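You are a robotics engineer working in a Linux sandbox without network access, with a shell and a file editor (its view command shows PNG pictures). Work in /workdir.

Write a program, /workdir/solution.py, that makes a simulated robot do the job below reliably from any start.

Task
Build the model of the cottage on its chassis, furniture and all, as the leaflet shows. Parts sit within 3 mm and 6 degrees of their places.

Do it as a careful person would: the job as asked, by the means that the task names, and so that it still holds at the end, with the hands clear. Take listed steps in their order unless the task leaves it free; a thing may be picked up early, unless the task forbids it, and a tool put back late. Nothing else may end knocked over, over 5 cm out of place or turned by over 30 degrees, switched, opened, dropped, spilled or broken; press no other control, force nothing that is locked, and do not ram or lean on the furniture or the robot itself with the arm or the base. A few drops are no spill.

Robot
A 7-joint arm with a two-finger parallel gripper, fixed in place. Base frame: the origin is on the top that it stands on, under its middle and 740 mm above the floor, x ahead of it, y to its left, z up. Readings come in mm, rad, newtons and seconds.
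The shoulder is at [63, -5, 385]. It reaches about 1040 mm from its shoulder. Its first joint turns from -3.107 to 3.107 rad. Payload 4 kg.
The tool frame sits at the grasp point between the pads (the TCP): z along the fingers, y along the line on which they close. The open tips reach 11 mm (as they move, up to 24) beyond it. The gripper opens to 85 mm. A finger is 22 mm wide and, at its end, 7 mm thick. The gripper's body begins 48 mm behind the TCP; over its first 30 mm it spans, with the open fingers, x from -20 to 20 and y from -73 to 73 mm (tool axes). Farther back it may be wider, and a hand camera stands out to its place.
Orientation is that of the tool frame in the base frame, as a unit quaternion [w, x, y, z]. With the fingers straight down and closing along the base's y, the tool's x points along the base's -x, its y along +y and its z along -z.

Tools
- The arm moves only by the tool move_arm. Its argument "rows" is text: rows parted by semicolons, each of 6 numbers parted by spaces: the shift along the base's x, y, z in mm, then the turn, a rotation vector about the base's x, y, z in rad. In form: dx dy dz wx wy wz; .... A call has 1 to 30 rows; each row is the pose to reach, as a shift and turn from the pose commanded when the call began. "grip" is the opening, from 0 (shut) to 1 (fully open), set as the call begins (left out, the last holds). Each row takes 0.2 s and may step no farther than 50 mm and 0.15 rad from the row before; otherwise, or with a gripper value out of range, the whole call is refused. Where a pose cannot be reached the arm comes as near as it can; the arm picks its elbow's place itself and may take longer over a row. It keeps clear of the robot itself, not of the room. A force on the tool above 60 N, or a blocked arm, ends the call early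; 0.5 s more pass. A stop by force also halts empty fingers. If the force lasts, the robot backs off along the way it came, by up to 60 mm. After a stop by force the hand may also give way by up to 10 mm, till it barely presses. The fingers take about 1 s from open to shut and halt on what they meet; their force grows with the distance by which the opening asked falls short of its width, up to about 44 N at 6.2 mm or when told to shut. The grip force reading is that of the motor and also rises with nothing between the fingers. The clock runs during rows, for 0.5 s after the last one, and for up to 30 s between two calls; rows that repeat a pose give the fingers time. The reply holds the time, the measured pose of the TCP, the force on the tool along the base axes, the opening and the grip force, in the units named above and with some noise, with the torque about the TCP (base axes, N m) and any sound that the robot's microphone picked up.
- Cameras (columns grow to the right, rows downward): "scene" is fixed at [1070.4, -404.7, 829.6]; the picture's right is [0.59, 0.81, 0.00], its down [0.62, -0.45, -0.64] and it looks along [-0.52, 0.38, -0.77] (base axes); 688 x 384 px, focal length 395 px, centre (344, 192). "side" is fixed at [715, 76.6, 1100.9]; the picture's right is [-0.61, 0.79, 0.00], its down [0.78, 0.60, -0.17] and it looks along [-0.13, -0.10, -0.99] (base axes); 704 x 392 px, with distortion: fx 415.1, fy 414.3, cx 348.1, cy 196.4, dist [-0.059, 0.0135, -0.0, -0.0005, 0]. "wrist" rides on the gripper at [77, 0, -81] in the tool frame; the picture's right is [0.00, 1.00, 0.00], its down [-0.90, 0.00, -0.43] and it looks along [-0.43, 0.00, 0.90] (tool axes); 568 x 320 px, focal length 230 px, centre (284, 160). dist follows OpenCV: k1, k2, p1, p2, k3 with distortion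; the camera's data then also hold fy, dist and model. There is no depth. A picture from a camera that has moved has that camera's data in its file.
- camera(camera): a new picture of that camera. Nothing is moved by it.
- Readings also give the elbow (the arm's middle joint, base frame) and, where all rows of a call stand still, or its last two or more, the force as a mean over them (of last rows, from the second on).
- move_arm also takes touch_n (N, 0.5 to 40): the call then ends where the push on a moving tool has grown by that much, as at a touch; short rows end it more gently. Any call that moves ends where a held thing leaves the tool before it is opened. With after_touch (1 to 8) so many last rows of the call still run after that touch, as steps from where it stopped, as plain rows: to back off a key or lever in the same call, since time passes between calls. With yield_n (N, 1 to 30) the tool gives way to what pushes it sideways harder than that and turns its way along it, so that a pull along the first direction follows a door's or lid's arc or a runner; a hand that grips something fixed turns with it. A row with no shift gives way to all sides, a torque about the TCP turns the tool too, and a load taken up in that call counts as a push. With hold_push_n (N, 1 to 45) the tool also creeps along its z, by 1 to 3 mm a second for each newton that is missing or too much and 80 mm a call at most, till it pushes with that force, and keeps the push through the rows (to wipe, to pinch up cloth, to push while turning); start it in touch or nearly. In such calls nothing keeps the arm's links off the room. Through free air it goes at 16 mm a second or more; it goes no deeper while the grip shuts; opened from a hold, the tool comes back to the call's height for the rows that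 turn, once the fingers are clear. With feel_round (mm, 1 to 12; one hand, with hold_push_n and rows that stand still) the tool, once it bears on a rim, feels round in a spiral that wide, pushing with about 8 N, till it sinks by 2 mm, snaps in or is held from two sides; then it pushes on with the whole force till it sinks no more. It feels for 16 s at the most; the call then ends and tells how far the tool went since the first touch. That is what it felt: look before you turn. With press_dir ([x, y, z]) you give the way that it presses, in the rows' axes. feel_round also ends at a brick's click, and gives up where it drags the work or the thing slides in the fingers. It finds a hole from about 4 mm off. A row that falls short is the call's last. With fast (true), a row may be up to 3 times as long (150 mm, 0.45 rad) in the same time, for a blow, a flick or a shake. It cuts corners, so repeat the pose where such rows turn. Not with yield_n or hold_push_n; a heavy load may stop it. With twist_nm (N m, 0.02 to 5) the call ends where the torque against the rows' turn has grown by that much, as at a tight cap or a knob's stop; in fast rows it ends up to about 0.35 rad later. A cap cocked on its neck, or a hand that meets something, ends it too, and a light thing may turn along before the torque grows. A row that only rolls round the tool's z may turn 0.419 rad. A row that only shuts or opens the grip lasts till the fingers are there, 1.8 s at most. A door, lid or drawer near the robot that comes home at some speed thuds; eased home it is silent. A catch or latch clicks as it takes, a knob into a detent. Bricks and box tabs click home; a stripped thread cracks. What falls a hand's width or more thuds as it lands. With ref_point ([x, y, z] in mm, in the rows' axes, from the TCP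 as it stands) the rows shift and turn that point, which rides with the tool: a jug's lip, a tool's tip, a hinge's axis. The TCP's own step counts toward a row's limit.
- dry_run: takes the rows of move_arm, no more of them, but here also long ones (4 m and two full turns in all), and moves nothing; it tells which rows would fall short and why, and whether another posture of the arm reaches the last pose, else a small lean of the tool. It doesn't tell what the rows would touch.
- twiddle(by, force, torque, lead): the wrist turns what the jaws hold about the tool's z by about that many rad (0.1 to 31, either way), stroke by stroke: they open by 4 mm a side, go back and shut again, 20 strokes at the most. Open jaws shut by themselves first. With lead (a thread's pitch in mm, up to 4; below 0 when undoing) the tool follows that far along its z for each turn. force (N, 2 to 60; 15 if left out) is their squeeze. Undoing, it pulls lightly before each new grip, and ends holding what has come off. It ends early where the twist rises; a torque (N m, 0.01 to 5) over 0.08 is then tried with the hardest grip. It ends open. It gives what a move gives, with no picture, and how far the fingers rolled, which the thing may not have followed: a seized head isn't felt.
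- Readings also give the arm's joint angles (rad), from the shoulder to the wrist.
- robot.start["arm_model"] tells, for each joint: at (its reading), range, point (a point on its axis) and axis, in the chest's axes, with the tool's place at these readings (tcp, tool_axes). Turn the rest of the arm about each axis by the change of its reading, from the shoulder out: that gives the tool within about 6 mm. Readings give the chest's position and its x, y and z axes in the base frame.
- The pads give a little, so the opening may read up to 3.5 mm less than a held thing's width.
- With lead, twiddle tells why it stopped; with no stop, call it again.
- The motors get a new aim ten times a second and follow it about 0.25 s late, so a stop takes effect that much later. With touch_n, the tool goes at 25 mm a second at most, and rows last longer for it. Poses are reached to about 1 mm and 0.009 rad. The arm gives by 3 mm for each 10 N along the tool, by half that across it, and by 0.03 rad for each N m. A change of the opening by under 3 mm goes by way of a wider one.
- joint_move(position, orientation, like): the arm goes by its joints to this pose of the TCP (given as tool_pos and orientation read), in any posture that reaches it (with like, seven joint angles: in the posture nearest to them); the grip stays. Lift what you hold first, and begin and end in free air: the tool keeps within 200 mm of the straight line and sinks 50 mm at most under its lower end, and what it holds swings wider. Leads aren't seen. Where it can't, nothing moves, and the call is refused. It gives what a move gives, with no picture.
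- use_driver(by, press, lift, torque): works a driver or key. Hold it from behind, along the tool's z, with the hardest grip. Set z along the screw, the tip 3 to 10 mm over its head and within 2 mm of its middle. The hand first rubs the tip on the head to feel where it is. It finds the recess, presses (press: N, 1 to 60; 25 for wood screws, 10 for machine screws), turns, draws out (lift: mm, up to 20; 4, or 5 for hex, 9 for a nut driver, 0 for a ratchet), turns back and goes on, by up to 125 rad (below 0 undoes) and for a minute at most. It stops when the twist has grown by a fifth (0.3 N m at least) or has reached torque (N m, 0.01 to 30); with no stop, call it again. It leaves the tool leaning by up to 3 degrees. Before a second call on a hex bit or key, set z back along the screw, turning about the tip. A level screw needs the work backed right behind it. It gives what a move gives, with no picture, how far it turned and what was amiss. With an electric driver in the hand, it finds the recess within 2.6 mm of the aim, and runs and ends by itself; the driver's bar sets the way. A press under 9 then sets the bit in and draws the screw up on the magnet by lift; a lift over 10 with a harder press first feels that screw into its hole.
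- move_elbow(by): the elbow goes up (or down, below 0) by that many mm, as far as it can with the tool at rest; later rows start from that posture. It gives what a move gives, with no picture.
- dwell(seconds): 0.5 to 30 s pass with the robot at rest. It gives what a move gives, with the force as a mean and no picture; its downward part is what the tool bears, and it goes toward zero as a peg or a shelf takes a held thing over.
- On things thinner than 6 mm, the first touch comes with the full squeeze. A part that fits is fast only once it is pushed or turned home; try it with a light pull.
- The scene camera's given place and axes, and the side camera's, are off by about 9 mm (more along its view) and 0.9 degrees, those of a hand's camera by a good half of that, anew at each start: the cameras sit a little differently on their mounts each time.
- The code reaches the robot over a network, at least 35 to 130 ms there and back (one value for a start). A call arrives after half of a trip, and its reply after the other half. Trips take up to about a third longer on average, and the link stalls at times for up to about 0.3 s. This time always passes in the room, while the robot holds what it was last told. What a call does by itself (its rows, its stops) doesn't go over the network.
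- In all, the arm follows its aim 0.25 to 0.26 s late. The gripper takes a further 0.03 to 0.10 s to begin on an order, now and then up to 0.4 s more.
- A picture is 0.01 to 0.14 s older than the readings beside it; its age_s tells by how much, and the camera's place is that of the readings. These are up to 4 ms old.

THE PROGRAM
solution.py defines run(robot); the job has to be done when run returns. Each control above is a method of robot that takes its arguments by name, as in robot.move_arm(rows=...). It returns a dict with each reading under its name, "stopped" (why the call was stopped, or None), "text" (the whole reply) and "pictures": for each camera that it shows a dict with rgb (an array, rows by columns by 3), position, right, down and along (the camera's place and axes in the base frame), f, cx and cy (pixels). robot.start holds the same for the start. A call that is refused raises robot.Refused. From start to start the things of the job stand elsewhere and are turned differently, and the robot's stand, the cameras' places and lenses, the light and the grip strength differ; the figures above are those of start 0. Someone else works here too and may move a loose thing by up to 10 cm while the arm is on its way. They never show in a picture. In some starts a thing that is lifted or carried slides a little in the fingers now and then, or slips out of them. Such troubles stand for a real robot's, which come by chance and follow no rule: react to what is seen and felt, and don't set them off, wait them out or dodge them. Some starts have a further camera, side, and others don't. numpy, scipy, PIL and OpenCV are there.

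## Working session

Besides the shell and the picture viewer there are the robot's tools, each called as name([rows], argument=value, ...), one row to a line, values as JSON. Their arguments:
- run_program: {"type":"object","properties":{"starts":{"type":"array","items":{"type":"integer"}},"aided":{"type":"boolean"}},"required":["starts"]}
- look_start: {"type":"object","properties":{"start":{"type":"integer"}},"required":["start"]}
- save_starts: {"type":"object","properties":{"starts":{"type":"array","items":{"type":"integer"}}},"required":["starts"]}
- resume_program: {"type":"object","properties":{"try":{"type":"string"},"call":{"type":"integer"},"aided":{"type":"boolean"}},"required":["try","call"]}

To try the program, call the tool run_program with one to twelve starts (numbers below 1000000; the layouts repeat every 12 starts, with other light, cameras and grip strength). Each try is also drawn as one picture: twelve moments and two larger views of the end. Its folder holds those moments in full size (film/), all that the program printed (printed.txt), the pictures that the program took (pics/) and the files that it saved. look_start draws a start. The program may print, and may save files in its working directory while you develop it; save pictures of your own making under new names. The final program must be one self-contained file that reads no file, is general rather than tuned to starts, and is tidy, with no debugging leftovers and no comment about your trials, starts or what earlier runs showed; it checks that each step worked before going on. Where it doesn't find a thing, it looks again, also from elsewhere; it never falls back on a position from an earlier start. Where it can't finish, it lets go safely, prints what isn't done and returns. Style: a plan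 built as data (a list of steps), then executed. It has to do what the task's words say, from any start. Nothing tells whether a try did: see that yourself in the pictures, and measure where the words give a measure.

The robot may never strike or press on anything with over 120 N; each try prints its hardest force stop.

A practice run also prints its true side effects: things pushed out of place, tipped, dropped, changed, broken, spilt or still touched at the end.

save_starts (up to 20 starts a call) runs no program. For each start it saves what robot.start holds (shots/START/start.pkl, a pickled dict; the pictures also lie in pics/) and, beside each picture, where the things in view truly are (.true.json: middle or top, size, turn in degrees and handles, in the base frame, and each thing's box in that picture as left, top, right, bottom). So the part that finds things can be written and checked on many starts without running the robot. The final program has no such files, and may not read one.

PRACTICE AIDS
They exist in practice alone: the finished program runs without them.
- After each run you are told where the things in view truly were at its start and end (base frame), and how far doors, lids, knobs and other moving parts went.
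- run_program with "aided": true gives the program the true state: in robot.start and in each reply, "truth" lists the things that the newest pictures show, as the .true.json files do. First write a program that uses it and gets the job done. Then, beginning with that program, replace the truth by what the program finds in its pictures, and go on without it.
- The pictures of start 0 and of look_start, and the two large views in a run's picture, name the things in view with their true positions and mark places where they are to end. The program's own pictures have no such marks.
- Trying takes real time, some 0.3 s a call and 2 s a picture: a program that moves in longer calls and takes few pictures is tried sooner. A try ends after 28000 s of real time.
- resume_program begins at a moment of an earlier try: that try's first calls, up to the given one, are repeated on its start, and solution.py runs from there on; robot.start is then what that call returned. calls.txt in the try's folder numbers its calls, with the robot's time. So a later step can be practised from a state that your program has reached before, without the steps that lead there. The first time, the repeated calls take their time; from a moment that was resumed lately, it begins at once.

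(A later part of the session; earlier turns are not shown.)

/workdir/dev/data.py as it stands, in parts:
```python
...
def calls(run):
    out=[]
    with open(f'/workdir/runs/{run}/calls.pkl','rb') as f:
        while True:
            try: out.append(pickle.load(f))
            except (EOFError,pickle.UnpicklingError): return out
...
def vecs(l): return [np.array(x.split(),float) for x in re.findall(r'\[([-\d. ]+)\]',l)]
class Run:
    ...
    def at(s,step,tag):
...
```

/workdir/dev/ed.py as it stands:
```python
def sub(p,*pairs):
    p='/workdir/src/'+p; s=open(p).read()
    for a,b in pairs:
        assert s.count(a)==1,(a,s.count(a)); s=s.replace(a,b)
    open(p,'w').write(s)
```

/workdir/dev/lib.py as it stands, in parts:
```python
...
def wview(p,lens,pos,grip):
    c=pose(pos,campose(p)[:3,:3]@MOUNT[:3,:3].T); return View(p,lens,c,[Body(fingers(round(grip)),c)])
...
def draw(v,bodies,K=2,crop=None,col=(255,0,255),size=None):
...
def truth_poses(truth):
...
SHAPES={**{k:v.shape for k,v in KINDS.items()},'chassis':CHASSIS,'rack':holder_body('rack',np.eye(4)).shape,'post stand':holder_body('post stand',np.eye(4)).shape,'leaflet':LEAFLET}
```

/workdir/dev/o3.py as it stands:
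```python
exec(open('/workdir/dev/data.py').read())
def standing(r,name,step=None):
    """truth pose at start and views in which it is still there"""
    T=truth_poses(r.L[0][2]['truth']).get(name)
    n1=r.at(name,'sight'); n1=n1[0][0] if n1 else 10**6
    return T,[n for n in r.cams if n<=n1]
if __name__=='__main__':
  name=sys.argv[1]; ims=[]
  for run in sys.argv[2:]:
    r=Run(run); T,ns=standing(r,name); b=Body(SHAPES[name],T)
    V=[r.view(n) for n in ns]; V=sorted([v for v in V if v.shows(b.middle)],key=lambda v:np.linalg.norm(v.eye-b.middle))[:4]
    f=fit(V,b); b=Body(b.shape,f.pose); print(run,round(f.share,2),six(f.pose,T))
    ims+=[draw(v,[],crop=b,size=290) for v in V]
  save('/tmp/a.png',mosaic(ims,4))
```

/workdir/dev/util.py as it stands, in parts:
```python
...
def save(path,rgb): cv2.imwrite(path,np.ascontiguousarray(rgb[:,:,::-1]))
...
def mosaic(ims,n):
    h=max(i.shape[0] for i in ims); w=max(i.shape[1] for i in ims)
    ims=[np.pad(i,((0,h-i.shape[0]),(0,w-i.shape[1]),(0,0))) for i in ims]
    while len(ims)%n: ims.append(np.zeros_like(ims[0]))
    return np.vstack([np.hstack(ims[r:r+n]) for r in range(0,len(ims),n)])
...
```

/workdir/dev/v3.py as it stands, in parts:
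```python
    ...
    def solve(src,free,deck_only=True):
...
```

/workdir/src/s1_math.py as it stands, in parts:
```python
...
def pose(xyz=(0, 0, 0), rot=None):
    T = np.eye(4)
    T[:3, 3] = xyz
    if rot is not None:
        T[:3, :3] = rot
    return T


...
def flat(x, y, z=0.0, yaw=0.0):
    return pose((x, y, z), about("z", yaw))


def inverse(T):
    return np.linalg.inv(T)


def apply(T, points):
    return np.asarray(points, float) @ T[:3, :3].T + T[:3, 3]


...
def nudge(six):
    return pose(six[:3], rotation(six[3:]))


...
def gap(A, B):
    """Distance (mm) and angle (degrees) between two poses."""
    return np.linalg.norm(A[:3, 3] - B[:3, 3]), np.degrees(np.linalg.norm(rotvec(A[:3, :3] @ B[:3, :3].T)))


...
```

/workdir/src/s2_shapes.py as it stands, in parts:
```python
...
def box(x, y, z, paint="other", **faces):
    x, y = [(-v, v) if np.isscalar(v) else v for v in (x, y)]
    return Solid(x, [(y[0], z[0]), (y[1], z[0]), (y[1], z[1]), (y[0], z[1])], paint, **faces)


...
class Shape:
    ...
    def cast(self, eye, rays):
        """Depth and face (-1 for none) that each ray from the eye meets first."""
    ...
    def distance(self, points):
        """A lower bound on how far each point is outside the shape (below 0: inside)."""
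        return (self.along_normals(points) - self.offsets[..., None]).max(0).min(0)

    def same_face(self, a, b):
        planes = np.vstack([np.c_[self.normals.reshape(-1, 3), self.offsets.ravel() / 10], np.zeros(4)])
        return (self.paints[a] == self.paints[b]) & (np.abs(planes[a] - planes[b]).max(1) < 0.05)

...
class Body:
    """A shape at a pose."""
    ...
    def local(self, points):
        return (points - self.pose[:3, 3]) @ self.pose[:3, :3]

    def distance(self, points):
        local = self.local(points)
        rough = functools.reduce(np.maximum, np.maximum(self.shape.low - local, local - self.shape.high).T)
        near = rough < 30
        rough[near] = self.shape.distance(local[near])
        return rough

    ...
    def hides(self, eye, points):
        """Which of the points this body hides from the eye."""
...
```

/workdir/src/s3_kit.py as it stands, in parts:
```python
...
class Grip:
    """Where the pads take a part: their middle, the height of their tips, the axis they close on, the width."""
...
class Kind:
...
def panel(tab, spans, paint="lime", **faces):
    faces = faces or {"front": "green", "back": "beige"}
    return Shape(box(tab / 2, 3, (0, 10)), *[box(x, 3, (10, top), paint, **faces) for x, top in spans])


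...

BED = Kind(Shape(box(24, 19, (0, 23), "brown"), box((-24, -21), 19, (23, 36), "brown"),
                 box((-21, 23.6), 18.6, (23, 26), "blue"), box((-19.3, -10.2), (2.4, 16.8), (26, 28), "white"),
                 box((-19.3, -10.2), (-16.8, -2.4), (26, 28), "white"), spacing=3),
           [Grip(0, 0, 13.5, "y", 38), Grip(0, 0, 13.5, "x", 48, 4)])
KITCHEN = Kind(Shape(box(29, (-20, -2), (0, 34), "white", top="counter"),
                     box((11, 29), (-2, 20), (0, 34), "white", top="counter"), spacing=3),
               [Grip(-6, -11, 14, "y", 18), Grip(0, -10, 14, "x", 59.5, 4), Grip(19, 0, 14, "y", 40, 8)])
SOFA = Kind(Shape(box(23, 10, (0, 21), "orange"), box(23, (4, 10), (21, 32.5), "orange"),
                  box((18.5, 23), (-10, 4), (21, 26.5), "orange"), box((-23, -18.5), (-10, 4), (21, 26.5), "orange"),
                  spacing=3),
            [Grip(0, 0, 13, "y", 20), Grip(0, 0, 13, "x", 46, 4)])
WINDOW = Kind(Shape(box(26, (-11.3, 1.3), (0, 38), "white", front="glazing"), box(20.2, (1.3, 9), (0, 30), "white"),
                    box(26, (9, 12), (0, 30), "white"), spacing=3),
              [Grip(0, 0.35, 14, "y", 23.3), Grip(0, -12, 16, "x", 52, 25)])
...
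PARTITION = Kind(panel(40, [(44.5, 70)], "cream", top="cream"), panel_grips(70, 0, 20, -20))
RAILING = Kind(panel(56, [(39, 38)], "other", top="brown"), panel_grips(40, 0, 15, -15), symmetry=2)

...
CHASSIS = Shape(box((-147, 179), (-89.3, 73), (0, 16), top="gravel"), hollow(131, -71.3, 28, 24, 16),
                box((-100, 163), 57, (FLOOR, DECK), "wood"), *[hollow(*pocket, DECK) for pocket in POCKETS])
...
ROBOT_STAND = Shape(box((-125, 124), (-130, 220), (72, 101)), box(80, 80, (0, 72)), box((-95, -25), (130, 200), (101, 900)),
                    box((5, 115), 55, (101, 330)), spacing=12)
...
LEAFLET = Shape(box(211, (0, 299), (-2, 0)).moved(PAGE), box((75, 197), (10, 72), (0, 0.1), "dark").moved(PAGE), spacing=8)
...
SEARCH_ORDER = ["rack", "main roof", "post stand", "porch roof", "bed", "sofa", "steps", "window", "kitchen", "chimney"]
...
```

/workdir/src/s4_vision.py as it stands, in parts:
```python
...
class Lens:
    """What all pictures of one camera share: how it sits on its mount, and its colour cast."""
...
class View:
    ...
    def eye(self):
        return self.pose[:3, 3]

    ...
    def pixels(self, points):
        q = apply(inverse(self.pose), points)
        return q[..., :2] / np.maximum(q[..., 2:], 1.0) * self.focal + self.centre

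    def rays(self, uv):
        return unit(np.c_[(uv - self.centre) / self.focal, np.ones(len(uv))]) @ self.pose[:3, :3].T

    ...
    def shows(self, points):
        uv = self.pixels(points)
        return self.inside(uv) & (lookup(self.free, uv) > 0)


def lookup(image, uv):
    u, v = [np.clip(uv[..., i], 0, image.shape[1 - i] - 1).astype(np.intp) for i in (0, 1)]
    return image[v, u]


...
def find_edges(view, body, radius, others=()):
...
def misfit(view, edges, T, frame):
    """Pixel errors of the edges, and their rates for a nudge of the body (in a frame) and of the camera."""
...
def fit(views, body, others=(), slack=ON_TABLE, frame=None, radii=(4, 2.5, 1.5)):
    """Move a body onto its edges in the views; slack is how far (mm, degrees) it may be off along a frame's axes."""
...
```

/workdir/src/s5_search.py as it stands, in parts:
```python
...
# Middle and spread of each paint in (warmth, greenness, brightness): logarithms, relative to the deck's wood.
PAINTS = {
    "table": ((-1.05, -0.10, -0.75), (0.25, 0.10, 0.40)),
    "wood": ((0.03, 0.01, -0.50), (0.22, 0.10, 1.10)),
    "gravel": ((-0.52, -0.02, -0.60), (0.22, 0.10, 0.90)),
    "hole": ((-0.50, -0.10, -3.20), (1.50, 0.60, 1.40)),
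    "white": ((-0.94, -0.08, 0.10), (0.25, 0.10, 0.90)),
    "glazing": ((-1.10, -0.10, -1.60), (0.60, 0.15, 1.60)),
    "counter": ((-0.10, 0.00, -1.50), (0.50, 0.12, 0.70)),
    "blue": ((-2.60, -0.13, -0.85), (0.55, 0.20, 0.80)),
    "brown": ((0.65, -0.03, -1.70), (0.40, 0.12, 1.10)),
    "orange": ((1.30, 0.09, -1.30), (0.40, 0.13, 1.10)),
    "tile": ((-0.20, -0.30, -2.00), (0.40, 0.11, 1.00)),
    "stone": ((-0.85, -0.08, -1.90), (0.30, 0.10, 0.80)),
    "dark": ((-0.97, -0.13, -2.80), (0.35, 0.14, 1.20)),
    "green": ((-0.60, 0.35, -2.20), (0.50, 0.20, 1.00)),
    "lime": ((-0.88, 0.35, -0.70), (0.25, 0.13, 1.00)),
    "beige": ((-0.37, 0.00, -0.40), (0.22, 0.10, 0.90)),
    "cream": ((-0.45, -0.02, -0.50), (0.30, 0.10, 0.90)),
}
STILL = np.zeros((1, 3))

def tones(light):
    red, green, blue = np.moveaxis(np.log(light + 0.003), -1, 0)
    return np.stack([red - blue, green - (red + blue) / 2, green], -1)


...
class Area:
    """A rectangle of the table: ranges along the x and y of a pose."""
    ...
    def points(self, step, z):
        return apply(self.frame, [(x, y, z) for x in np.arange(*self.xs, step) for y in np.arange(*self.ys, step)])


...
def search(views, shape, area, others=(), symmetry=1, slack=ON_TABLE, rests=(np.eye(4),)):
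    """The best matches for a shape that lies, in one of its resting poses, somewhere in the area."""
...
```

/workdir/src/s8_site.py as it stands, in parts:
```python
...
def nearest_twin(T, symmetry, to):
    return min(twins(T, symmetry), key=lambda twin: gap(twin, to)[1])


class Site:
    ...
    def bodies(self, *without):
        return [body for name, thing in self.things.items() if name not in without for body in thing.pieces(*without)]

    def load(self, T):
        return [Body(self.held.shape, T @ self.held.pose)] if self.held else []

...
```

View /tmp/a.png

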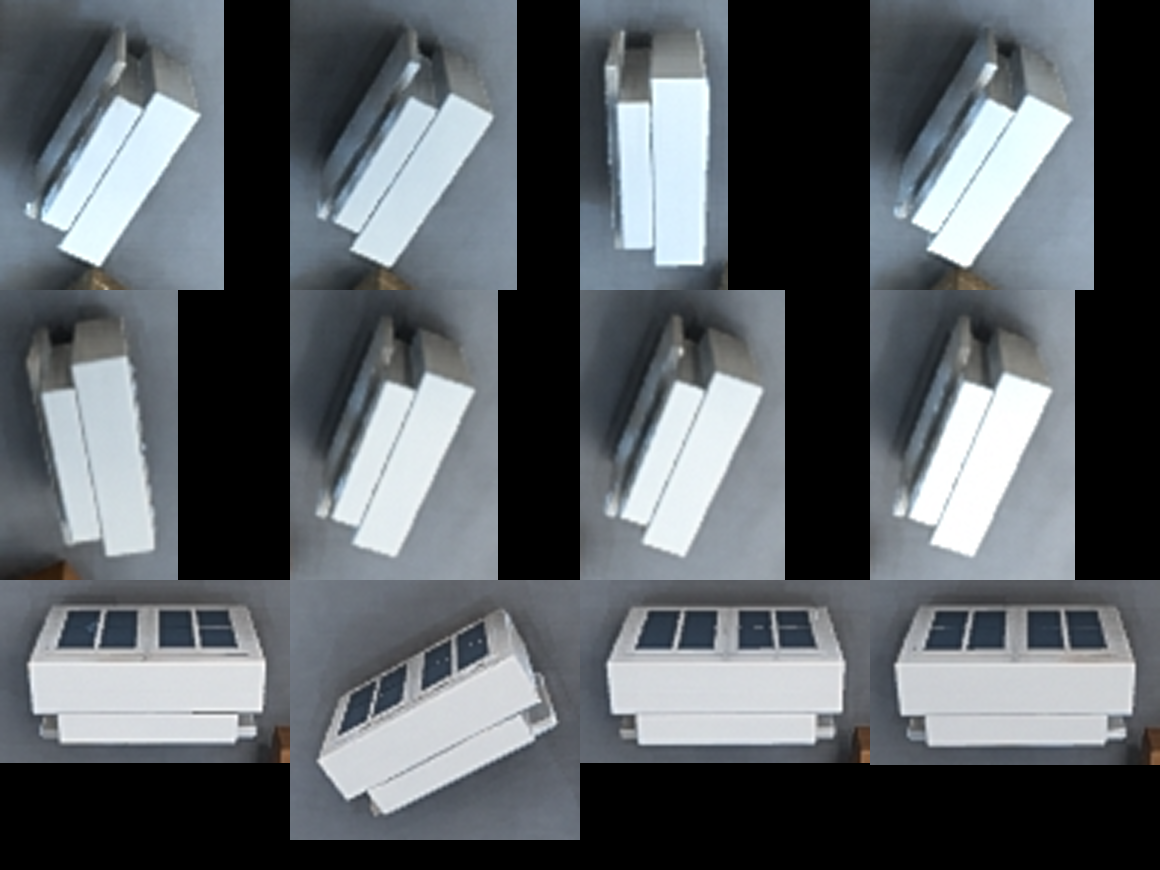

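```bash
cd /workdir; cat > dev/mk.py <<'E'
exec(open('/workdir/dev/o3.py').read().split("if __name__")[0])
# cache: for each run, poses of all standing things and the pictures taken before anything was touched
out={}
for d in sorted(glob.glob('/workdir/runs/01[34]_start*')):
    run=d.split('/')[-1]
    try: r=Run(run)
    except Exception as e: print(run,e); continue
    poses=truth_poses(r.L[0][2]['truth'])
    for name in ('porch roof','steps','chimney'):
        l=[l for l in r.lines if f' locate {name} ' in l]
        if l: l=l[-1]; poses[name]=flat(*vecs(l)[0][:2],0,float(l.split(']')[1].split()[0]))
    poses['chassis']=r.H; poses['leaflet']=r.leaflet
    steps={}
    for l in r.lines:
        w=l.split()
        if len(w)>1 and w[1]=='=====': steps[' '.join(w[2:-1])]=int(w[0][1:])
    hover={s:[n for n,_ in r.at(s,'sight')][:1] for s in steps}
    n0=steps.get('sofa',10**6)
    keep=[n for n in r.cams if n<=n0][:30]+[n for v in hover.values() for n in v]
    pics={}
    for n in keep:
        q=[r.L[i][2] for i in range(n) if 'tool_pos' in r.L[i][2]][-1]; pics[n]=(r.L[n][2]['pictures']['wrist'],q['tool_pos'],q['grip_width'])
    out[run]=dict(poses=poses,lens=(r.lens.mount,r.lens.cast),pics=pics,n0=n0,hover=hover,survey=[n for n in r.cams if r.nleaf<n<=r.first])
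    print(run,len(pics),sorted(poses))
pickle.dump(out,open('/workdir/dev/scenes.pkl','wb'))
E
time python dev/mk.py | cut -c1-160
cat > dev/sc.py <<'E'
exec(open('/workdir/dev/data.py').read())
SC=pickle.load(open('/workdir/dev/scenes.pkl','rb'))
def sviews(run,ns):
    s=SC[run]; lens=Lens(s['lens'][0]); lens.cast=s['lens'][1]
    return [wview(s['pics'][n][0],lens,*s['pics'][n][1:]) for n in ns]
def early(run): return [n for n in SC[run]['pics'] if n<=SC[run]['n0']]
def scene(run,*without): return [Body(ROBOT_STAND,np.eye(4))]+[Body(SHAPES[k],T) for k,T in SC[run]['poses'].items() if k not in without]
E
cat > dev/sf.py <<'E'
exec(open('/workdir/dev/sc.py').read())
from scipy.optimize import least_squares
def groups(name,far=330,most=5):
    G=[]
    for run,s in SC.items():
        if name not in s['poses']: continue
        b=Body(SHAPES[name],s['poses'][name]); V=sviews(run,early(run)); O=scene(run,name)
        V=sorted([v for v in V if v.shows(b.middle) and np.linalg.norm(v.eye-b.middle)<far],key=lambda v:np.linalg.norm(v.eye-b.middle))[:most]
        for v in sviews(run,s['hover'].get(name,[])):
            if fit([v],b,O).share>0.45: V.append(v)
        if len(V)>=2:
            f=fit(V,b,O)
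            if f.share>0.4: G.append([f.pose,V,O])
    return G
def shapefit(G,build,par,fixed=(),sched=(3,2,1.5,1.5),spacing=3):
    names=[k for k in par if k not in fixed]; p0=np.array([par[k] for k in names],float); p=p0.copy()
    mk=lambda p:build(**{**par,**dict(zip(names,p))})
    corners=lambda p:np.vstack([s.corners for s in mk(p)])
    for r in sched:
        sh=Shape(*mk(p),spacing=spacing); C0=corners(p); dC=np.stack([(corners(p+e*.01)-C0)/.01 for e in np.eye(len(p))],-1)
        dP=dC[sh.ends[:,0]]*(1-sh.shares[...,None])+dC[sh.ends[:,1]]*sh.shares[...,None]
        rows=[]; n=len(p)+3*len(G); shares=[]
        for g,(T,V,O) in enumerate(G):
            for v in V:
                e=find_edges(v,Body(sh,T),r,O)
                if not len(e.points): continue
                err,rates,_=misfit(v,e,T,T); k=np.linalg.norm(e.points[:,None]-sh.points,axis=2).argmin(1)
                J=np.zeros((len(err),n)); J[:,:len(p)]=np.einsum('ni,nij->nj',rates[:,:3],dP[k]); J[:,len(p)+3*g:len(p)+3*g+3]=rates[:,[0,1,5]]
                rows.append((J,err,e.weight)); shares.append(np.mean(e.weight*np.exp(-(err/.8)**2)))
        J,err,w=[np.concatenate(a) for a in zip(*rows)]; x=np.zeros(n)
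        for sc in (r,r/2,r/3,r/3):
            W=w**2/(1+((err+J@x)/sc)**2)**2; x=-np.linalg.solve((J.T*W)@J+np.eye(n)*.5,(J.T*W)@err)
        p=p+x[:len(p)]
        for g in range(len(G)): d=x[len(p)+3*g:][:3]; G[g][0]=G[g][0]@nudge(np.r_[d[:2],0,0,0,d[2]])
        print('share',np.mean(shares).round(3),end='; ')
    print({k:round(float(v),1) for k,v in zip(names,p)}); return Shape(*mk(p),spacing=spacing)
def show(G,sh,n=12,size=240):
    items=sorted([(np.linalg.norm(v.eye-T[:3,3]),i,j) for i,(T,V,O) in enumerate(G) for j,v in enumerate(V)]); ims=[]; used=collections.Counter()
    for _,i,j in items:
        if used[i]<1 and len(ims)<2*n: used[i]+=1; b=Body(sh,G[i][0]); ims+=[draw(G[i][1][j],[],crop=b,size=size),draw(G[i][1][j],[b],crop=b,size=size)]
    return ims
E
cat > dev/f5.py <<'E'
exec(open('/workdir/dev/sf.py').read())
G=groups('window'); print(len(G))
def win(a,f,b,h,n,nb,nh,e,e0,e1,eh): return [box(a,(f,b),(0,h),'white',front='glazing'),box(n,(b,nb),(0,nh),'white'),box(e,(e0,e1),(0,eh),'glazing')]
sh=shapefit(G,win,dict(a=26,f=-11.3,b=1.3,h=38,n=20.2,nb=9,nh=30,e=26,e0=9,e1=12,eh=26),fixed=('f',)); ims=show(G,sh,3)
G=groups('kitchen'); print(len(G))
def kit(a,y0,y1,x1,y2,t,h,o): return [box(a-o,(y0+o,y1-o),(0,t),'white'),box((x1+o,a-o),(y1-o,y2-o),(0,t),'white'),box(a,(y0,y1),(t,h),'counter'),box((x1,a),(y1,y2),(t,h),'counter')]
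sh=shapefit(G,kit,dict(a=30,y0=-21,y1=-1,x1=10,y2=20,t=33,h=35,o=1),fixed=('y0',)); ims+=show(G,sh,3)
G=groups('bed'); print(len(G))
def bed(a,b,h,hx,hh,mx,my,mh,p0,p1,q0,q1,ph): return [box(a,b,(0,h),'brown'),box((-a,hx),b,(h,hh),'brown'),box((hx,mx),my,(h,mh),'blue'),box((p0,p1),(q0,q1),(mh,ph),'white'),box((p0,p1),(-q1,-q0),(mh,ph),'white')]
sh=shapefit(G,bed,dict(a=24,b=19,h=23,hx=-21,hh=36,mx=23.6,my=18.6,mh=26,p0=-19.3,p1=-10.2,q0=2.4,q1=16.8,ph=28)); ims+=show(G,sh,3)
G=groups('sofa'); print(len(G))
def sofa(a,b,h,y,bh,x,ah): return [box(a,b,(0,h),'orange'),box(a,(y,b),(h,bh),'orange'),box((x,a),(-b,y),(h,ah),'orange'),box((-a,-x),(-b,y),(h,ah),'orange')]
sh=shapefit(G,sofa,dict(a=23,b=10,h=21,y=4,bh=32.5,x=18.5,ah=26.5)); ims+=show(G,sh,3)
save('/tmp/a.png',mosaic(ims,6))
print([(t['name'],t['size']) for t in calls('014_start132')[0][2]['truth']])
E
time python dev/f5.py
```

```text
013_start121 40 ['bed', 'chassis', 'chimney', 'kitchen', 'leaflet', 'main roof', 'porch roof', 'post stand', 'rack', 'sofa', 'steps', 'window']
014_start132 48 ['bed', 'chassis', 'chimney', 'kitchen', 'leaflet', 'main roof', 'porch roof', 'post stand', 'rack', 'sofa', 'steps', 'window']
014_start133 47 ['bed', 'chassis', 'chimney', 'kitchen', 'leaflet', 'main roof', 'porch roof', 'post stand', 'rack', 'sofa', 'steps', 'window']
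014_start134 44 ['bed', 'chassis', 'chimney', 'kitchen', 'leaflet', 'main roof', 'porch roof', 'post stand', 'rack', 'sofa', 'steps', 'window']
014_start135 48 ['bed', 'chassis', 'chimney', 'kitchen', 'leaflet', 'main roof', 'porch roof', 'post stand', 'rack', 'sofa', 'steps', 'window']
014_start136 44 ['bed', 'chassis', 'chimney', 'kitchen', 'leaflet', 'main roof', 'porch roof', 'post stand', 'rack', 'sofa', 'steps', 'window']
014_start137 48 ['bed', 'chassis', 'chimney', 'kitchen', 'leaflet', 'main roof', 'porch roof', 'post stand', 'rack', 'sofa', 'steps', 'window']
014_start138 46 ['bed', 'chassis', 'chimney', 'kitchen', 'leaflet', 'main roof', 'porch roof', 'post stand', 'rack', 'sofa', 'steps', 'window']
014_start139 48 ['bed', 'chassis', 'chimney', 'kitchen', 'leaflet', 'main roof', 'porch roof', 'post stand', 'rack', 'sofa', 'steps', 'window']
014_start140 48 ['bed', 'chassis', 'chimney', 'kitchen', 'leaflet', 'main roof', 'porch roof', 'post stand', 'rack', 'sofa', 'steps', 'window']
014_start141 30 ['bed', 'chassis', 'chimney', 'kitchen', 'leaflet', 'main roof', 'porch roof', 'post stand', 'rack', 'sofa', 'steps', 'window']
014_start142 48 ['bed', 'chassis', 'chimney', 'kitchen', 'leaflet', 'main roof', 'porch roof', 'post stand', 'rack', 'sofa', 'steps', 'window']
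014_start143 48 ['bed', 'chassis', 'chimney', 'kitchen', 'leaflet', 'main roof', 'porch roof', 'post stand', 'rack', 'sofa', 'steps', 'window']
13
share 0.584; share 0.655; share 0.614; share 0.624; {'a': 25.8, 'b': 0.9, 'h': 37.6, 'n': 20.3, 'nb': 9.5, 'nh': 29.3, 'e': 25.8, 'e0': 9.6, 'e1': 12.1, 'eh': 29.7}
12
share 0.455; share 0.612; share 0.652; share 0.664; {'a': 30.5, 'y1': -1.6, 'x1': 9.8, 'y2': 20.5, 't': 33.7, 'h': 34.2, 'o': 1.2}
12
share 0.623; share 0.77; share 0.777; share 0.775; {'a': 23.7, 'b': 18.7, 'h': 22.8, 'hx': -21.1, 'hh': 35.9, 'mx': 23.6, 'my': 18.5, 'mh': 24.3, 'p0': -19.3, 'p1': -10.2, 'q0': 2.4, 'q1': 16.8, 'ph': 27.7}
12
share 0.613; share 0.758; share 0.761; share 0.759; {'a': 22.6, 'b': 9.7, 'h': 20.7, 'y': 4.6, 'bh': 32.2, 'x': 18.6, 'ah': 26.4}
[('model chassis', [330.0, 168.0, 46.0]), ('long wall', [190.0, 6.0, 78.0]), ('notched wall', [190.0, 6.0, 78.0]), ('end wall', [89.0, 6.0, 78.0]), ('entrance wall', [89.0, 6.0, 78.0]), ('partition wall', [89.0, 6.0, 70.0]), ('porch railing', [78.0, 6.0, 38.0]), ('outset window', [52.0, 24.0, 38.0]), ('model bed', [48.0, 38.0, 36.0]), ('model kitchen', [60.0, 41.0, 35.0]), ('model sofa', [46.0, 20.0, 33.0]), ('porch post', [10.0, 10.0, 78.0]), ('porch post', [10.0, 10.0, 78.0]), ('porch post', [10.0, 10.0, 78.0]), ('porch post', [10.0, 10.0, 78.0]), ('main roof', [200.0, 120.0, 53.0])]
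real	0m5.418s
user	0m2.453s
sys	0m2.536s

real	0m31.004s
user	0m29.627s
sys	0m1.039s
```

View /tmp/a.png

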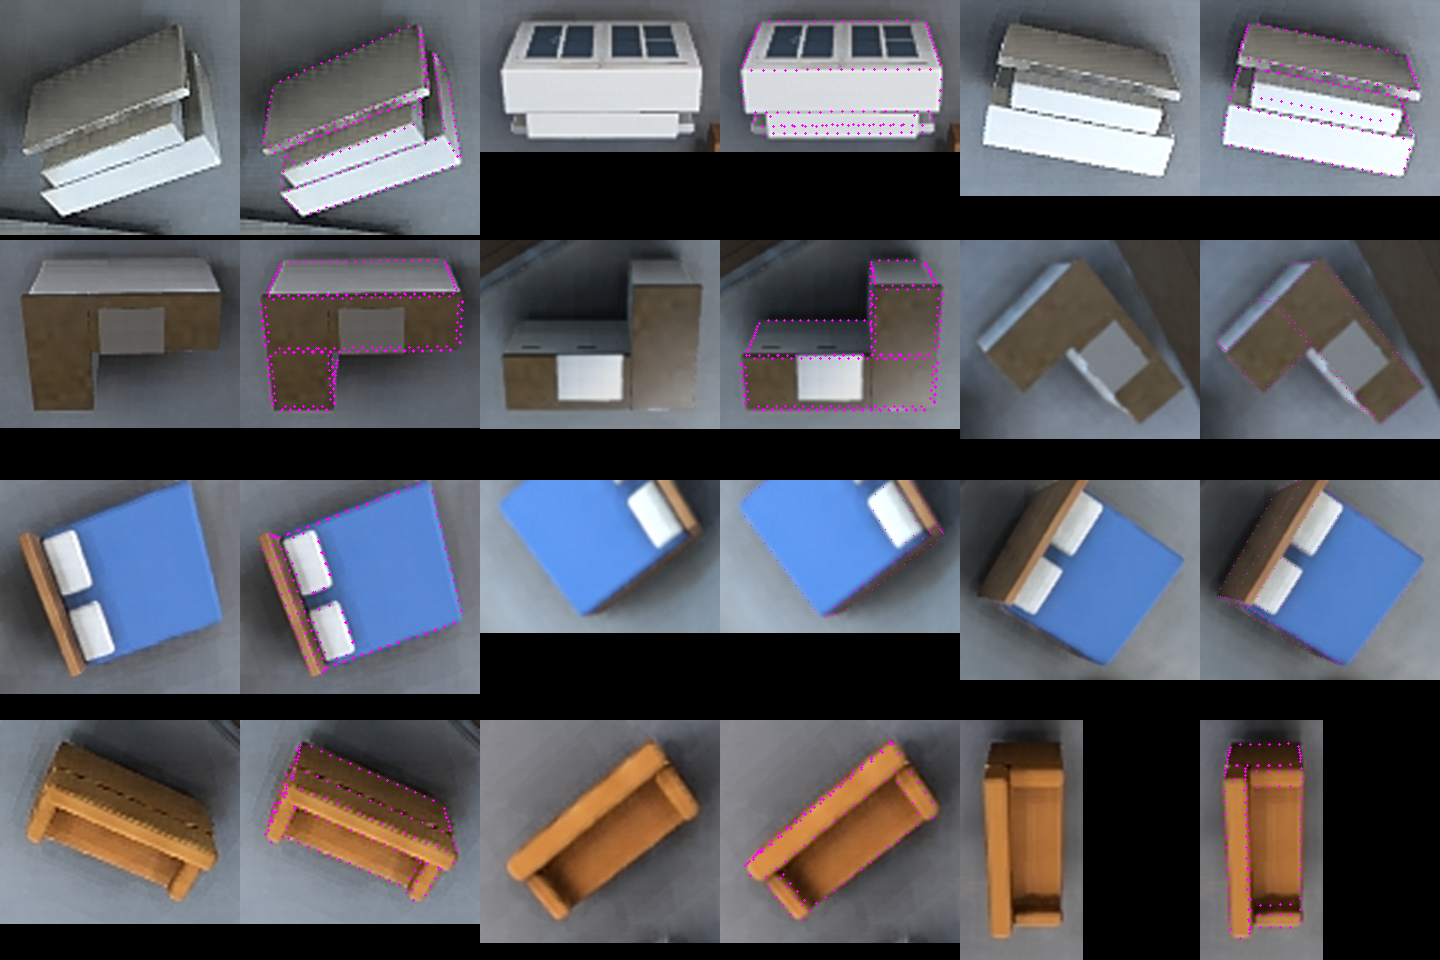

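```bash
cd /workdir; cat > dev/f5.py <<'E'
exec(open('/workdir/dev/sf.py').read())
G=groups('window',360,7); print(len(G))
def win(a,f,b,h,n,nb,nh,e,e0,e1,eh): return [box(a,(f,b),(0,h),'white',front='glazing'),box(n,(b,nb),(0,nh),'white'),box(e,(e0,e1),(0,eh),'glazing')]
sh=shapefit(G,win,dict(a=26,f=-11.3,b=1.3,h=38,n=20.2,nb=8.6,nh=37,e=26,e0=9,e1=12,eh=29),fixed=('f',),sched=(2,2,1.5,1.5)); ims=show(G,sh,6)
G=groups('kitchen',360,7); print(len(G))
def kit(a,y0,y1,x1,y2,h,A,Y0,Y1,X1,Y2,s0,s1,s2,s3): return [box(A,(Y0,Y1),(0,h-2),'white'),box((X1,A),(Y1,Y2),(0,h-2),'white'),box(a,(y0,y1),(h-2,h),'counter'),box((x1,a),(y1,y2),(h-2,h),'counter'),box((s0,s1),(s2,s3),(h,h+.1),'other')]
sh=shapefit(G,kit,dict(a=30.3,y0=-21,y1=-1.6,x1=10,y2=20.5,h=34.2,A=29,Y0=-20,Y1=-2.5,X1=11,Y2=19.5,s0=-13.5,s1=6,s2=-16.5,s3=-2),fixed=('y0',)); ims+=show(G,sh,3)
save('/tmp/a.png',mosaic(ims,6))
rel=collections.defaultdict(list)
for run in SC:
    L=calls(run); seen={}
    for k,kw,r in L[-60:]:
        for t in r.get('truth') or []: seen[t['name']]=t
    if 'model chassis' not in seen: continue
    c=seen['model chassis']; H=flat(*c['centre'][:2],0,c['yaw'])@flat(-15,8.5)
    for n,t in seen.items():
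        p=apply(inverse(H),t['centre'])
        if abs(p[0])<170 and abs(p[1])<60 and t['tilt']<2 and n!='porch post': rel[n].append(p)
for n,v in rel.items(): print(n,len(v),np.median(v,0),np.mean(v,0),np.std(v,0))
E
time python dev/f5.py
```

```text
13
share 0.65; share 0.735; share 0.74; share 0.739; {'a': 25.8, 'b': 1.3, 'h': 37.5, 'n': 20.3, 'nb': 9.2, 'nh': 37.5, 'e': 25.8, 'e0': 9.5, 'e1': 12.1, 'eh': 29.2}
12
share 0.444; share 0.735; share 0.741; share 0.744; {'a': 30.7, 'y1': -2.0, 'x1': 10.9, 'y2': 19.7, 'h': 35.1, 'A': 28.8, 'Y0': -20.8, 'Y1': -3.4, 'X1': 11.2, 'Y2': 18.9, 's0': -12.2, 's1': 7.8, 's2': -17.2, 's3': -1.7}
model chassis 13 [15.  -8.5 23. ] [15.  -8.5 23. ] [0. 0. 0.]
long wall 7 [-0.24 47.4  75.  ] [-0.1  47.44 75.  ] [0.45 0.19 0.  ]
end wall 11 [-92.   -0.5  75. ] [-92.04  -0.52  75.  ] [0.49 0.71 0.  ]
entrance wall 11 [92.  -0.5 75. ] [92.01 -0.46 75.  ] [0.39 0.39 0.  ]
partition wall 12 [-24.    -0.42  71.  ] [-23.98  -0.37  71.  ] [0.36 0.5  0.  ]
porch railing 12 [152.    -0.39  55.  ] [152.04  -0.49  55.  ] [0.34 0.86 0.  ]
model bed 12 [-59.11  -0.54  54.  ] [-59.11  -0.44  54.  ] [0.38 0.6  0.  ]
model kitchen 12 [ 16.18 -20.88  54.  ] [ 16.13 -20.83  54.  ] [0.36 0.58 0.  ]
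model sofa 11 [53.86 29.5  53.  ] [53.77 29.5  53.  ] [0.33 0.6  0.  ]
main roof 9 [ -0.12  -0.72 135.  ] [ -5.95  -0.64 135.67] [19.18  3.87  1.89]
notched wall 9 [  0.  -48.5  75. ] [ -0.15 -48.61  75.  ] [0.56 0.48 0.  ]
outset window 1 [ 14.8  -54.51  95.  ] [ 14.8  -54.51  95.  ] [0. 0. 0.]
real	0m22.845s
user	0m19.889s
sys	0m1.961s
```

View /tmp/a.png

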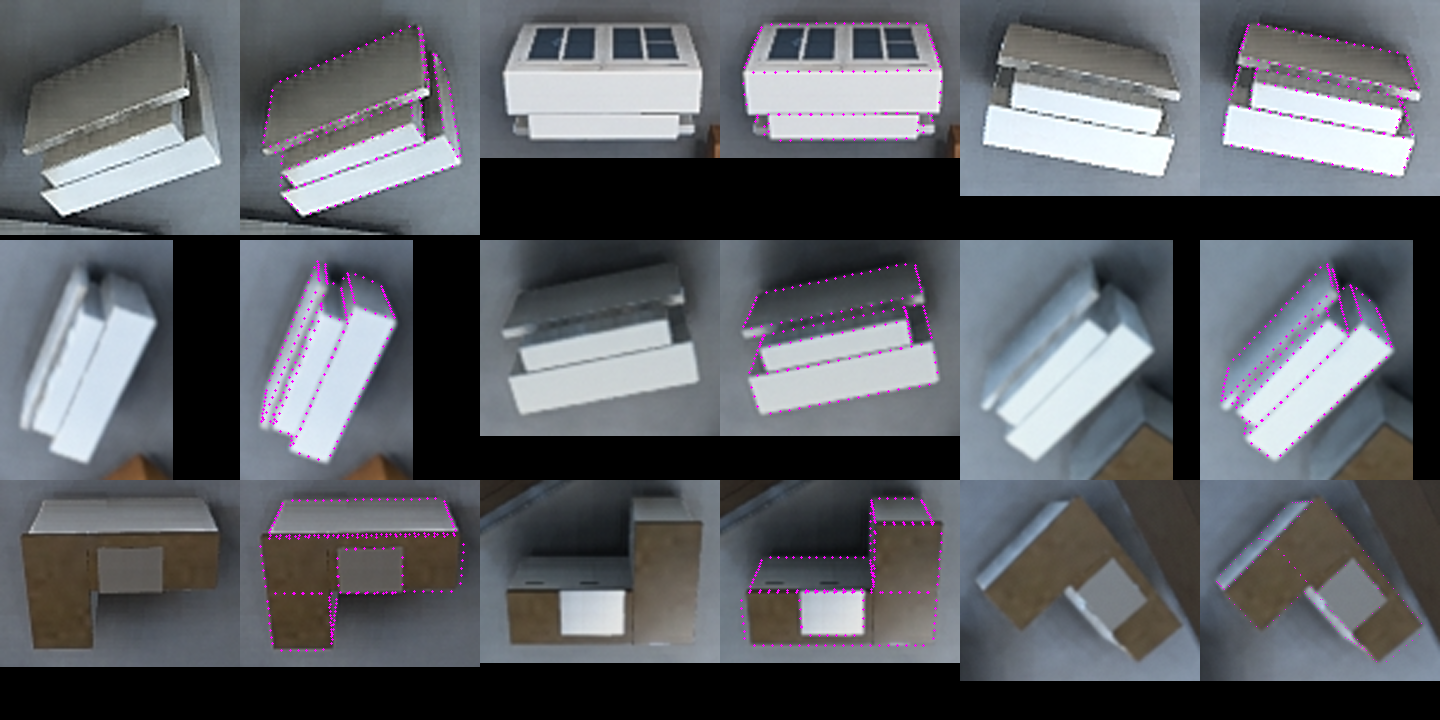

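```bash
cd /workdir; python - <<'E'
exec(open('/workdir/dev/ed.py').read())
sub('s3_kit.py',
('''KITCHEN = Kind(Shape(box(29, (-20, -2), (0, 34), "white", top="counter"),
                     box((11, 29), (-2, 20), (0, 34), "white", top="counter"), spacing=3),
               [Grip(-6, -11, 14, "y", 18), Grip(0, -10, 14, "x", 59.5, 4), Grip(19, 0, 14, "y", 40, 8)])''',
'''KITCHEN = Kind(Shape(box(29, (-20, -2), (0, 33), "white"), box((11, 29), (-2, 20), (0, 33), "white"),
                     box((-29, 31), (-20, -1), (33, 35), "counter"), box((11.5, 31), (-1, 21), (33, 35), "counter"),
                     box((-12, 8), (-16.3, -1), (35, 35.1)), spacing=3),
               [Grip(-6, -10.5, 14, "y", 19), Grip(1, -10, 14, "x", 60, 4), Grip(19, 0.5, 14, "y", 41, 8)])'''),
('''WINDOW = Kind(Shape(box(26, (-11.3, 1.3), (0, 38), "white", front="glazing"), box(20.2, (1.3, 9), (0, 30), "white"),
                    box(26, (9, 12), (0, 30), "white"), spacing=3),''',
'''WINDOW = Kind(Shape(box(25.8, (-11.3, 1.3), (0, 37.7), "white", front="glazing"),
                    box(20.3, (1.3, 9.2), (0, 37.7), "white"), box(25.8, (9.2, 12), (0, 29.5)), spacing=3),'''),
('''box(24, 19, (0, 23), "brown"), box((-24, -21), 19, (23, 36), "brown"),
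                 box((-21, 23.6), 18.6, (23, 26), "blue"), box((-19.3, -10.2), (2.4, 16.8), (26, 28), "white"),
                 box((-19.3, -10.2), (-16.8, -2.4), (26, 28), "white")''',
'''box(23.8, 18.8, (0, 22.8), "brown"), box((-23.8, -21), 18.8, (22.8, 36), "brown"),
                 box((-21, 23.6), 18.5, (22.8, 24.4), "blue"), box((-19.3, -10.2), (2.4, 16.8), (24.4, 27.7), "white"),
                 box((-19.3, -10.2), (-16.8, -2.4), (24.4, 27.7), "white")'''),
('''SOFA = Kind(Shape(box(23, 10, (0, 21), "orange"), box(23, (4, 10), (21, 32.5), "orange"),
                  box((18.5, 23), (-10, 4), (21, 26.5), "orange"), box((-23, -18.5), (-10, 4), (21, 26.5), "orange"),
                  spacing=3),''',
'''SOFA = Kind(Shape(box(22.7, 9.8, (0, 20.7), "orange"), box(22.7, (4.5, 9.8), (20.7, 32.3), "orange"),
                  *[box(x, (-9.8, 4.5), (20.7, 26.4), "orange") for x in ((18.6, 22.7), (-22.7, -18.6))], spacing=3),'''))
E
cat > dev/ps.py <<'E'
exec(open('/workdir/dev/sc.py').read())
D=collections.defaultdict(list)
for run,s in SC.items():
    V=sviews(run,early(run)[:16]); bodies={k:Body(SHAPES[k],T) for k,T in s['poses'].items()}; acc=collections.defaultdict(list)
    for k,b in bodies.items():
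        if k=='leaflet': continue
        O=scene(run,k)
        near=sorted([v for v in V if v.shows(b.middle)],key=lambda v:np.linalg.norm(v.eye-b.middle))[:4]
        f=fit(near,b,O) if near else None
        if not f or f.share<.4: continue
        b=Body(b.shape,f.pose)
        for v in near:
            c=v.pixels(apply(b.pose,b.shape.corners)); lo=c.min(0).clip(0,v.size-1); hi=c.max(0).clip(0,v.size-1); st=max(1,int(np.sqrt(np.prod(hi-lo)/3000)))
            uv=np.stack(np.meshgrid(np.arange(int(lo[0]),hi[0],st),np.arange(int(lo[1]),hi[1],st)),-1).reshape(-1,2)+.5
            if not len(uv): continue
            fs=[b.shape.cast(b.local(v.eye),v.rays(uv+d)@b.pose[:3,:3]) for d in ((0,0),(1.2,0),(-1.2,0),(0,1.2),(0,-1.2))]
            d,face=fs[0]; ok=(face>=0)&(lookup(v.free,uv)>0)
            for _,g in fs[1:]: ok&=b.shape.same_face(face,g)
            uv,face,d=uv[ok],face[ok],d[ok]; P=v.eye+v.rays(uv)*d[:,None]; ok=np.ones(len(P),bool)
            for o in O: ok&=~o.hides(v.eye,P)
            t=tones(lookup(v.light,uv))-v.lens.cast; nz=b.shape.normals.reshape(-1,3)[face][:,2]
            for p in set(b.shape.paints[face]):
                for upw in (0,1):
                    m=ok&(b.shape.paints[face]==p)&((nz>.5)==upw)
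                    if m.sum()>5: acc[k,p,upw].append(t[m])
    P=Area(s['poses']['chassis'],(-400,400),(-200,-100)).points(10,0); ok=np.all([b.distance(P)>12 for b in bodies.values()],0); P=P[ok]
    for v in V:
        m=v.shows(P)
        for b in bodies.values(): m&=~b.hides(v.eye,P)
        acc['table','table',1].append(tones(lookup(v.light,v.pixels(P[m])))-v.lens.cast)
    for k,v in acc.items(): v=np.vstack(v); D[k].append(v[np.random.randint(len(v),size=300)])
pickle.dump(dict(D),open('/workdir/dev/paints.pkl','wb'))
for k in sorted(D,key=lambda k:(k[1],k[2])):
    a=np.vstack(D[k]); q=np.percentile(a,[10,50,90],axis=0); print(f'{k[1]:8s}{k[2]} {k[0]:11s}',len(D[k]),q[1],((q[2]-q[0])/2.56),'between',np.std([np.median(x,0) for x in D[k]],0))
E
time python dev/ps.py
```

```text
beige   0 rack        13 [-0.38 -0.   -0.4 ] [0.15 0.02 0.48] between [0.08 0.01 0.22]
blue    1 bed         13 [-2.74 -0.14 -0.82] [0.07 0.03 0.23] between [0.04 0.01 0.14]
brown   0 bed         13 [ 0.42 -0.1  -2.04] [0.56 0.11 0.48] between [0.16 0.02 0.21]
brown   0 post stand  13 [ 0.73 -0.02 -1.9 ] [0.31 0.05 0.57] between [0.09 0.01 0.27]
brown   0 steps       13 [ 0.69 -0.06 -2.19] [0.4  0.05 0.58] between [0.11 0.01 0.32]
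brown   1 rack        13 [ 0.47 -0.05 -0.89] [0.17 0.03 0.21] between [0.1  0.02 0.14]
brown   1 bed         12 [ 0.39 -0.07 -0.81] [0.24 0.04 0.36] between [0.2  0.02 0.25]
brown   1 post stand  13 [ 0.44 -0.04 -0.63] [0.2  0.04 0.24] between [0.07 0.02 0.15]
brown   1 steps       13 [ 0.65 -0.05 -1.26] [0.22 0.06 0.55] between [0.09 0.02 0.33]
counter 1 kitchen     13 [ 0.11  0.03 -1.7 ] [0.18 0.05 0.25] between [0.07 0.03 0.14]
cream   0 rack        13 [-0.46 -0.   -0.85] [0.32 0.04 0.51] between [0.1  0.01 0.24]
cream   1 rack        13 [-0.44 -0.01  0.31] [0.07 0.01 0.19] between [0.04 0.   0.16]
dark    0 main roof   13 [-0.96 -0.16 -4.3 ] [0.21 0.05 0.38] between [0.1  0.03 0.21]
dark    0 chimney     3 [-1.14 -0.1  -2.89] [0.18 0.04 0.57] between [0.12 0.01 0.55]
dark    1 main roof   9 [-0.93 -0.13 -2.06] [0.17 0.03 0.55] between [0.12 0.02 0.48]
dark    1 chimney     13 [-1.28 -0.12 -2.22] [0.19 0.02 0.52] between [0.17 0.01 0.39]
glazing 0 window      10 [-1.15 -0.08 -1.28] [0.33 0.03 1.25] between [0.13 0.02 0.85]
gravel  1 chassis     13 [-0.55 -0.02 -0.46] [0.2  0.03 0.76] between [0.03 0.   0.11]
green   0 rack        13 [-0.65  0.38 -2.2 ] [0.25 0.21 0.65] between [0.11 0.02 0.19]
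hole    1 chassis     13 [-0.47 -0.09 -2.9 ] [0.6  0.08 0.92] between [0.14 0.01 0.11]
hole    1 main roof   13 [-0.89 -0.11 -4.65] [0.14 0.03 0.59] between [0.07 0.01 0.25]
lime    0 rack        13 [-0.95  0.38 -0.92] [0.17 0.05 0.4 ] between [0.09 0.01 0.12]
lime    1 rack        13 [-0.91  0.34 -0.27] [0.08 0.03 0.2 ] between [0.03 0.01 0.11]
orange  0 sofa        13 [ 1.26  0.06 -1.64] [0.35 0.08 0.7 ] between [0.06 0.02 0.37]
orange  1 sofa        13 [ 1.35  0.11 -0.87] [0.19 0.07 0.51] between [0.09 0.01 0.2 ]
other   0 rack        12 [ 0.73 -0.02 -2.49] [0.3  0.05 0.57] between [0.05 0.01 0.15]
other   0 window      12 [-1.07 -0.08 -0.99] [0.21 0.02 0.75] between [0.2  0.01 0.59]
other   0 main roof   13 [-0.87 -0.05 -2.  ] [0.32 0.19 0.96] between [0.18 0.08 0.21]
other   0 porch roof  12 [-0.87 -0.08 -0.89] [0.23 0.02 0.56] between [0.13 0.01 0.43]
other   0 chassis     1 [-0.28 -0.09 -1.6 ] [0.06 0.02 0.2 ] between [0. 0. 0.]
other   1 window      12 [-0.94 -0.08  0.01] [0.14 0.01 0.86] between [0.1  0.01 0.78]
other   1 kitchen     13 [-0.91 -0.08 -0.73] [0.21 0.02 0.57] between [0.17 0.02 0.44]
stone   0 chimney     13 [-0.83 -0.07 -1.62] [0.25 0.02 0.7 ] between [0.17 0.01 0.42]
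table   1 table       13 [-1.17 -0.1  -0.63] [0.07 0.01 0.25] between [0.03 0.   0.07]
tile    1 main roof   13 [-0.21 -0.29 -2.09] [0.23 0.04 0.69] between [0.08 0.01 0.27]
tile    1 porch roof  13 [-0.27 -0.29 -1.81] [0.22 0.04 0.53] between [0.06 0.01 0.14]
white   0 window      13 [-1.02 -0.08 -0.69] [0.19 0.02 0.77] between [0.15 0.01 0.48]
white   0 kitchen     13 [-1.01 -0.08 -0.42] [0.16 0.01 0.61] between [0.11 0.   0.4 ]
white   0 bed         1 [-1.52 -0.19 -0.91] [0.24 0.03 0.2 ] between [0. 0. 0.]
white   1 window      13 [-0.95 -0.08  0.63] [0.1  0.01 0.16] between [0.08 0.01 0.08]
white   1 bed         13 [-0.96 -0.09  0.26] [0.08 0.01 0.3 ] between [0.04 0.   0.2 ]
wood    0 rack        13 [-0.18 -0.   -1.3 ] [0.15 0.03 0.54] between [0.13 0.01 0.3 ]
wood    0 post stand  13 [-0.06  0.   -1.67] [0.23 0.03 0.7 ] between [0.08 0.01 0.36]
wood    0 chassis     2 [ 0.03  0.02 -0.94] [0.18 0.02 0.43] between [0.15 0.01 0.37]
wood    1 chassis     13 [-0.03  0.    0.04] [0.08 0.02 0.13] between [0.02 0.   0.05]
wood    1 rack        13 [ 0.06  0.02 -1.37] [0.18 0.03 0.78] between [0.04 0.01 0.14]
wood    1 post stand  13 [-0.12 -0.   -0.35] [0.08 0.02 0.28] between [0.04 0.01 0.13]
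real	0m29.371s
user	0m28.630s
sys	0m0.570s
```

```bash
cd /workdir; python - <<'E'
exec(open('/workdir/dev/ed.py').read())
s=open('src/s5_search.py').read()
a=s.index('PAINTS = {'); b=s.index('STILL =')
s=s[:a]+'''PAINTS = {
    "table": ((-1.15, -0.10, -0.70), (0.15, 0.08, 0.42)),
    "wood": ((-0.02, 0.01, -0.50), (0.18, 0.08, 1.10)),
    "gravel": ((-0.55, -0.02, -0.50), (0.22, 0.08, 0.90)),
    "hole": ((-0.50, -0.10, -3.40), (1.20, 0.40, 1.30)),
    "white": ((-0.97, -0.08, 0.20), (0.18, 0.08, 0.75)),
    "glazing": ((-1.15, -0.09, -1.50), (0.50, 0.12, 1.50)),
    "counter": ((0.05, 0.03, -1.70), (0.35, 0.10, 0.60)),
    "blue": ((-2.70, -0.14, -0.90), (0.50, 0.18, 0.80)),
    "brown": ((0.60, -0.05, -1.50), (0.35, 0.10, 1.10)),
    "orange": ((1.30, 0.09, -1.30), (0.40, 0.13, 1.10)),
    "tile": ((-0.24, -0.29, -2.00), (0.35, 0.10, 0.95)),
    "stone": ((-0.83, -0.07, -1.60), (0.28, 0.08, 0.85)),
    "dark": ((-1.10, -0.13, -2.80), (0.35, 0.12, 1.20)),
    "green": ((-0.65, 0.38, -2.00), (0.40, 0.22, 1.00)),
    "lime": ((-0.92, 0.36, -0.55), (0.22, 0.12, 0.80)),
    "beige": ((-0.38, 0.00, -0.10), (0.18, 0.08, 0.80)),
    "cream": ((-0.45, -0.01, -0.20), (0.24, 0.08, 0.85)),
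}
'''+s[b:]
open('src/s5_search.py','w').write(s)
sub('s3_kit.py',('''panel(56, [(39, 38)], "other", top="brown")''','''panel(56, [(39, 38)], "brown", top="brown")'''))
E
cat > dev/d3.py <<'E'
exec(open('/workdir/dev/sc.py').read())
SYM={'rack':1,'post stand':4,'porch roof':2,'chimney':4}
runs=sorted(SC)[int(sys.argv[1])::int(sys.argv[2])]; names=sys.argv[3:] or SEARCH_ORDER
for run in runs:
    s=SC[run]; V=sviews(run,s['survey']); P=s['poses']; out=[]
    known=[Body(ROBOT_STAND,np.eye(4)),Body(CHASSIS,P['chassis']),Body(LEAFLET,P['leaflet'])]; bench=Area(P['chassis'],(-600,640),(-340,220)); t=time.time()
    for name in SEARCH_ORDER:
        if name in names:
            F=search(V,SHAPES[name],bench,known,SYM.get(name,1)); ok=[max(gap(nearest_twin(f.pose,SYM.get(name,1),P[name]),P[name]))<4 for f in F]
            g=next((f for f,o in zip(F,ok) if o),None); b=next((f for f,o in zip(F,ok) if not o),None)
            out.append(f'{name[:6]} '+(f'{g.paints*100:.0f}+{g.edges*100:.0f}' if g else 'NONE')+'/'+(f'{b.paints*100:.0f}+{b.edges*100:.0f}' if b else '-')+('!' if F and not ok[0] else ''))
        known.append(Body(SHAPES[name],P[name]))
    print(run[-3:],' '.join(out),round(time.time()-t),flush=True)
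E
(python dev/d3.py 0 2 > /tmp/o0 & python dev/d3.py 1 2 > /tmp/o1; wait); cat /tmp/o0 /tmp/o1
```

```text
121 rack 38+75/6+41 main r 23+74/16+42 post s 54+80/36+21 porch  58+69/56+39 bed 34+84/14+52 sofa 59+81/46+55 steps 45+81/35+47 window 14+79/10+63 kitche 41+79/8+39 chimne 37+79/10+23 22
133 rack 36+71/2+37 main r 13+71/6+56 post s 57+83/49+39 porch  58+69/55+47 bed 33+83/12+50 sofa 58+83/44+52 steps 50+79/36+49 window 17+86/12+59 kitche 41+82/7+37 chimne 34+76/13+32 21
135 rack 37+75/8+43 main r 12+68/6+53 post s 54+79/6+26 porch  60+73/55+47 bed 39+84/-2+33 sofa 53+79/45+48 steps 45+86/36+58 window 10+85/14+59 kitche -12+69/-11+39 chimne 24+80/0+31 21
137 rack 34+61/-1+28 main r 45+60/36+44 post s 66+73/31+32 porch  67+63/66+39 bed 32+85/7+25 sofa 49+71/40+24 steps 49+78/32+29 window 9+74/6+46 kitche 36+70/3+34 chimne 14+74/9+28 23
139 rack 39+76/5+42 main r 19+70/15+36 post s 53+88/36+44 porch  61+73/62+37 bed 46+89/3+47 sofa 57+71/49+49 steps 48+80/42+46 window NONE/6+46! kitche 35+79/10+45 chimne NONE/29+79! 27
141 rack 40+70/7+38 main r 23+67/23+24 post s 64+72/43+29 porch  65+64/55+68 bed 39+87/3+44 sofa 58+79/54+39 steps 61+80/47+47 window 9+86/14+50 kitche 21+77/2+42 chimne 30+61/8+21 26
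143 rack 42+82/13+52 main r 15+72/11+41 post s 51+84/3+24 porch  58+74/59+60 bed 35+85/4+50 sofa 50+82/43+52 steps 46+81/31+53 window NONE/3+49! kitche 45+81/14+38 chimne 27+75/-2+20 27
132 rack 43+69/3+40 main r 22+65/13+55 post s 60+79/32+19 porch  65+67/57+47 bed 37+83/13+45 sofa 59+84/55+50 steps 56+77/39+41 window 5+81/2+57 kitche 44+78/17+41 chimne 2+62/14+34 22
134 rack 44+70/11+44 main r 22+62/14+52 post s 58+80/39+16 porch  63+73/55+47 bed 41+84/4+36 sofa 61+82/55+46 steps 50+83/33+38 window 11+77/5+35 kitche 48+81/13+34 chimne 29+70/11+36 21
136 rack 33+57/-3+33 main r 40+51/32+37 post s 60+78/10+21 porch  NONE/54+62! bed 33+79/3+25 sofa 61+72/47+37 steps 56+66/43+52 window 5+65/9+42 kitche 26+72/6+28 chimne 30+65/3+47 21
138 rack 41+75/-4+41 main r 24+76/10+53 post s 60+85/1+24 porch  64+65/56+38 bed 36+79/7+24 sofa 62+78/54+38 steps 53+75/37+46 window 11+81/15+47 kitche 30+80/5+37 chimne 22+61/-2+31 23
140 rack 48+75/9+45 main r 20+70/20+34 post s 52+86/44+21 porch  64+56/49+42 bed 44+83/-2+36 sofa 54+78/51+41 steps 41+76/29+44 window 6+80/9+56 kitche 46+84/14+41 chimne 31+78/30+67 26
142 rack 45+81/8+46 main r 23+68/12+59 post s 59+78/49+27 porch  64+81/53+51 bed 22+84/4+64 sofa 57+69/49+57 steps 49+81/-3+36 window 14+82/13+51 kitche 40+85/16+32 chimne 37+74/13+31 25
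```

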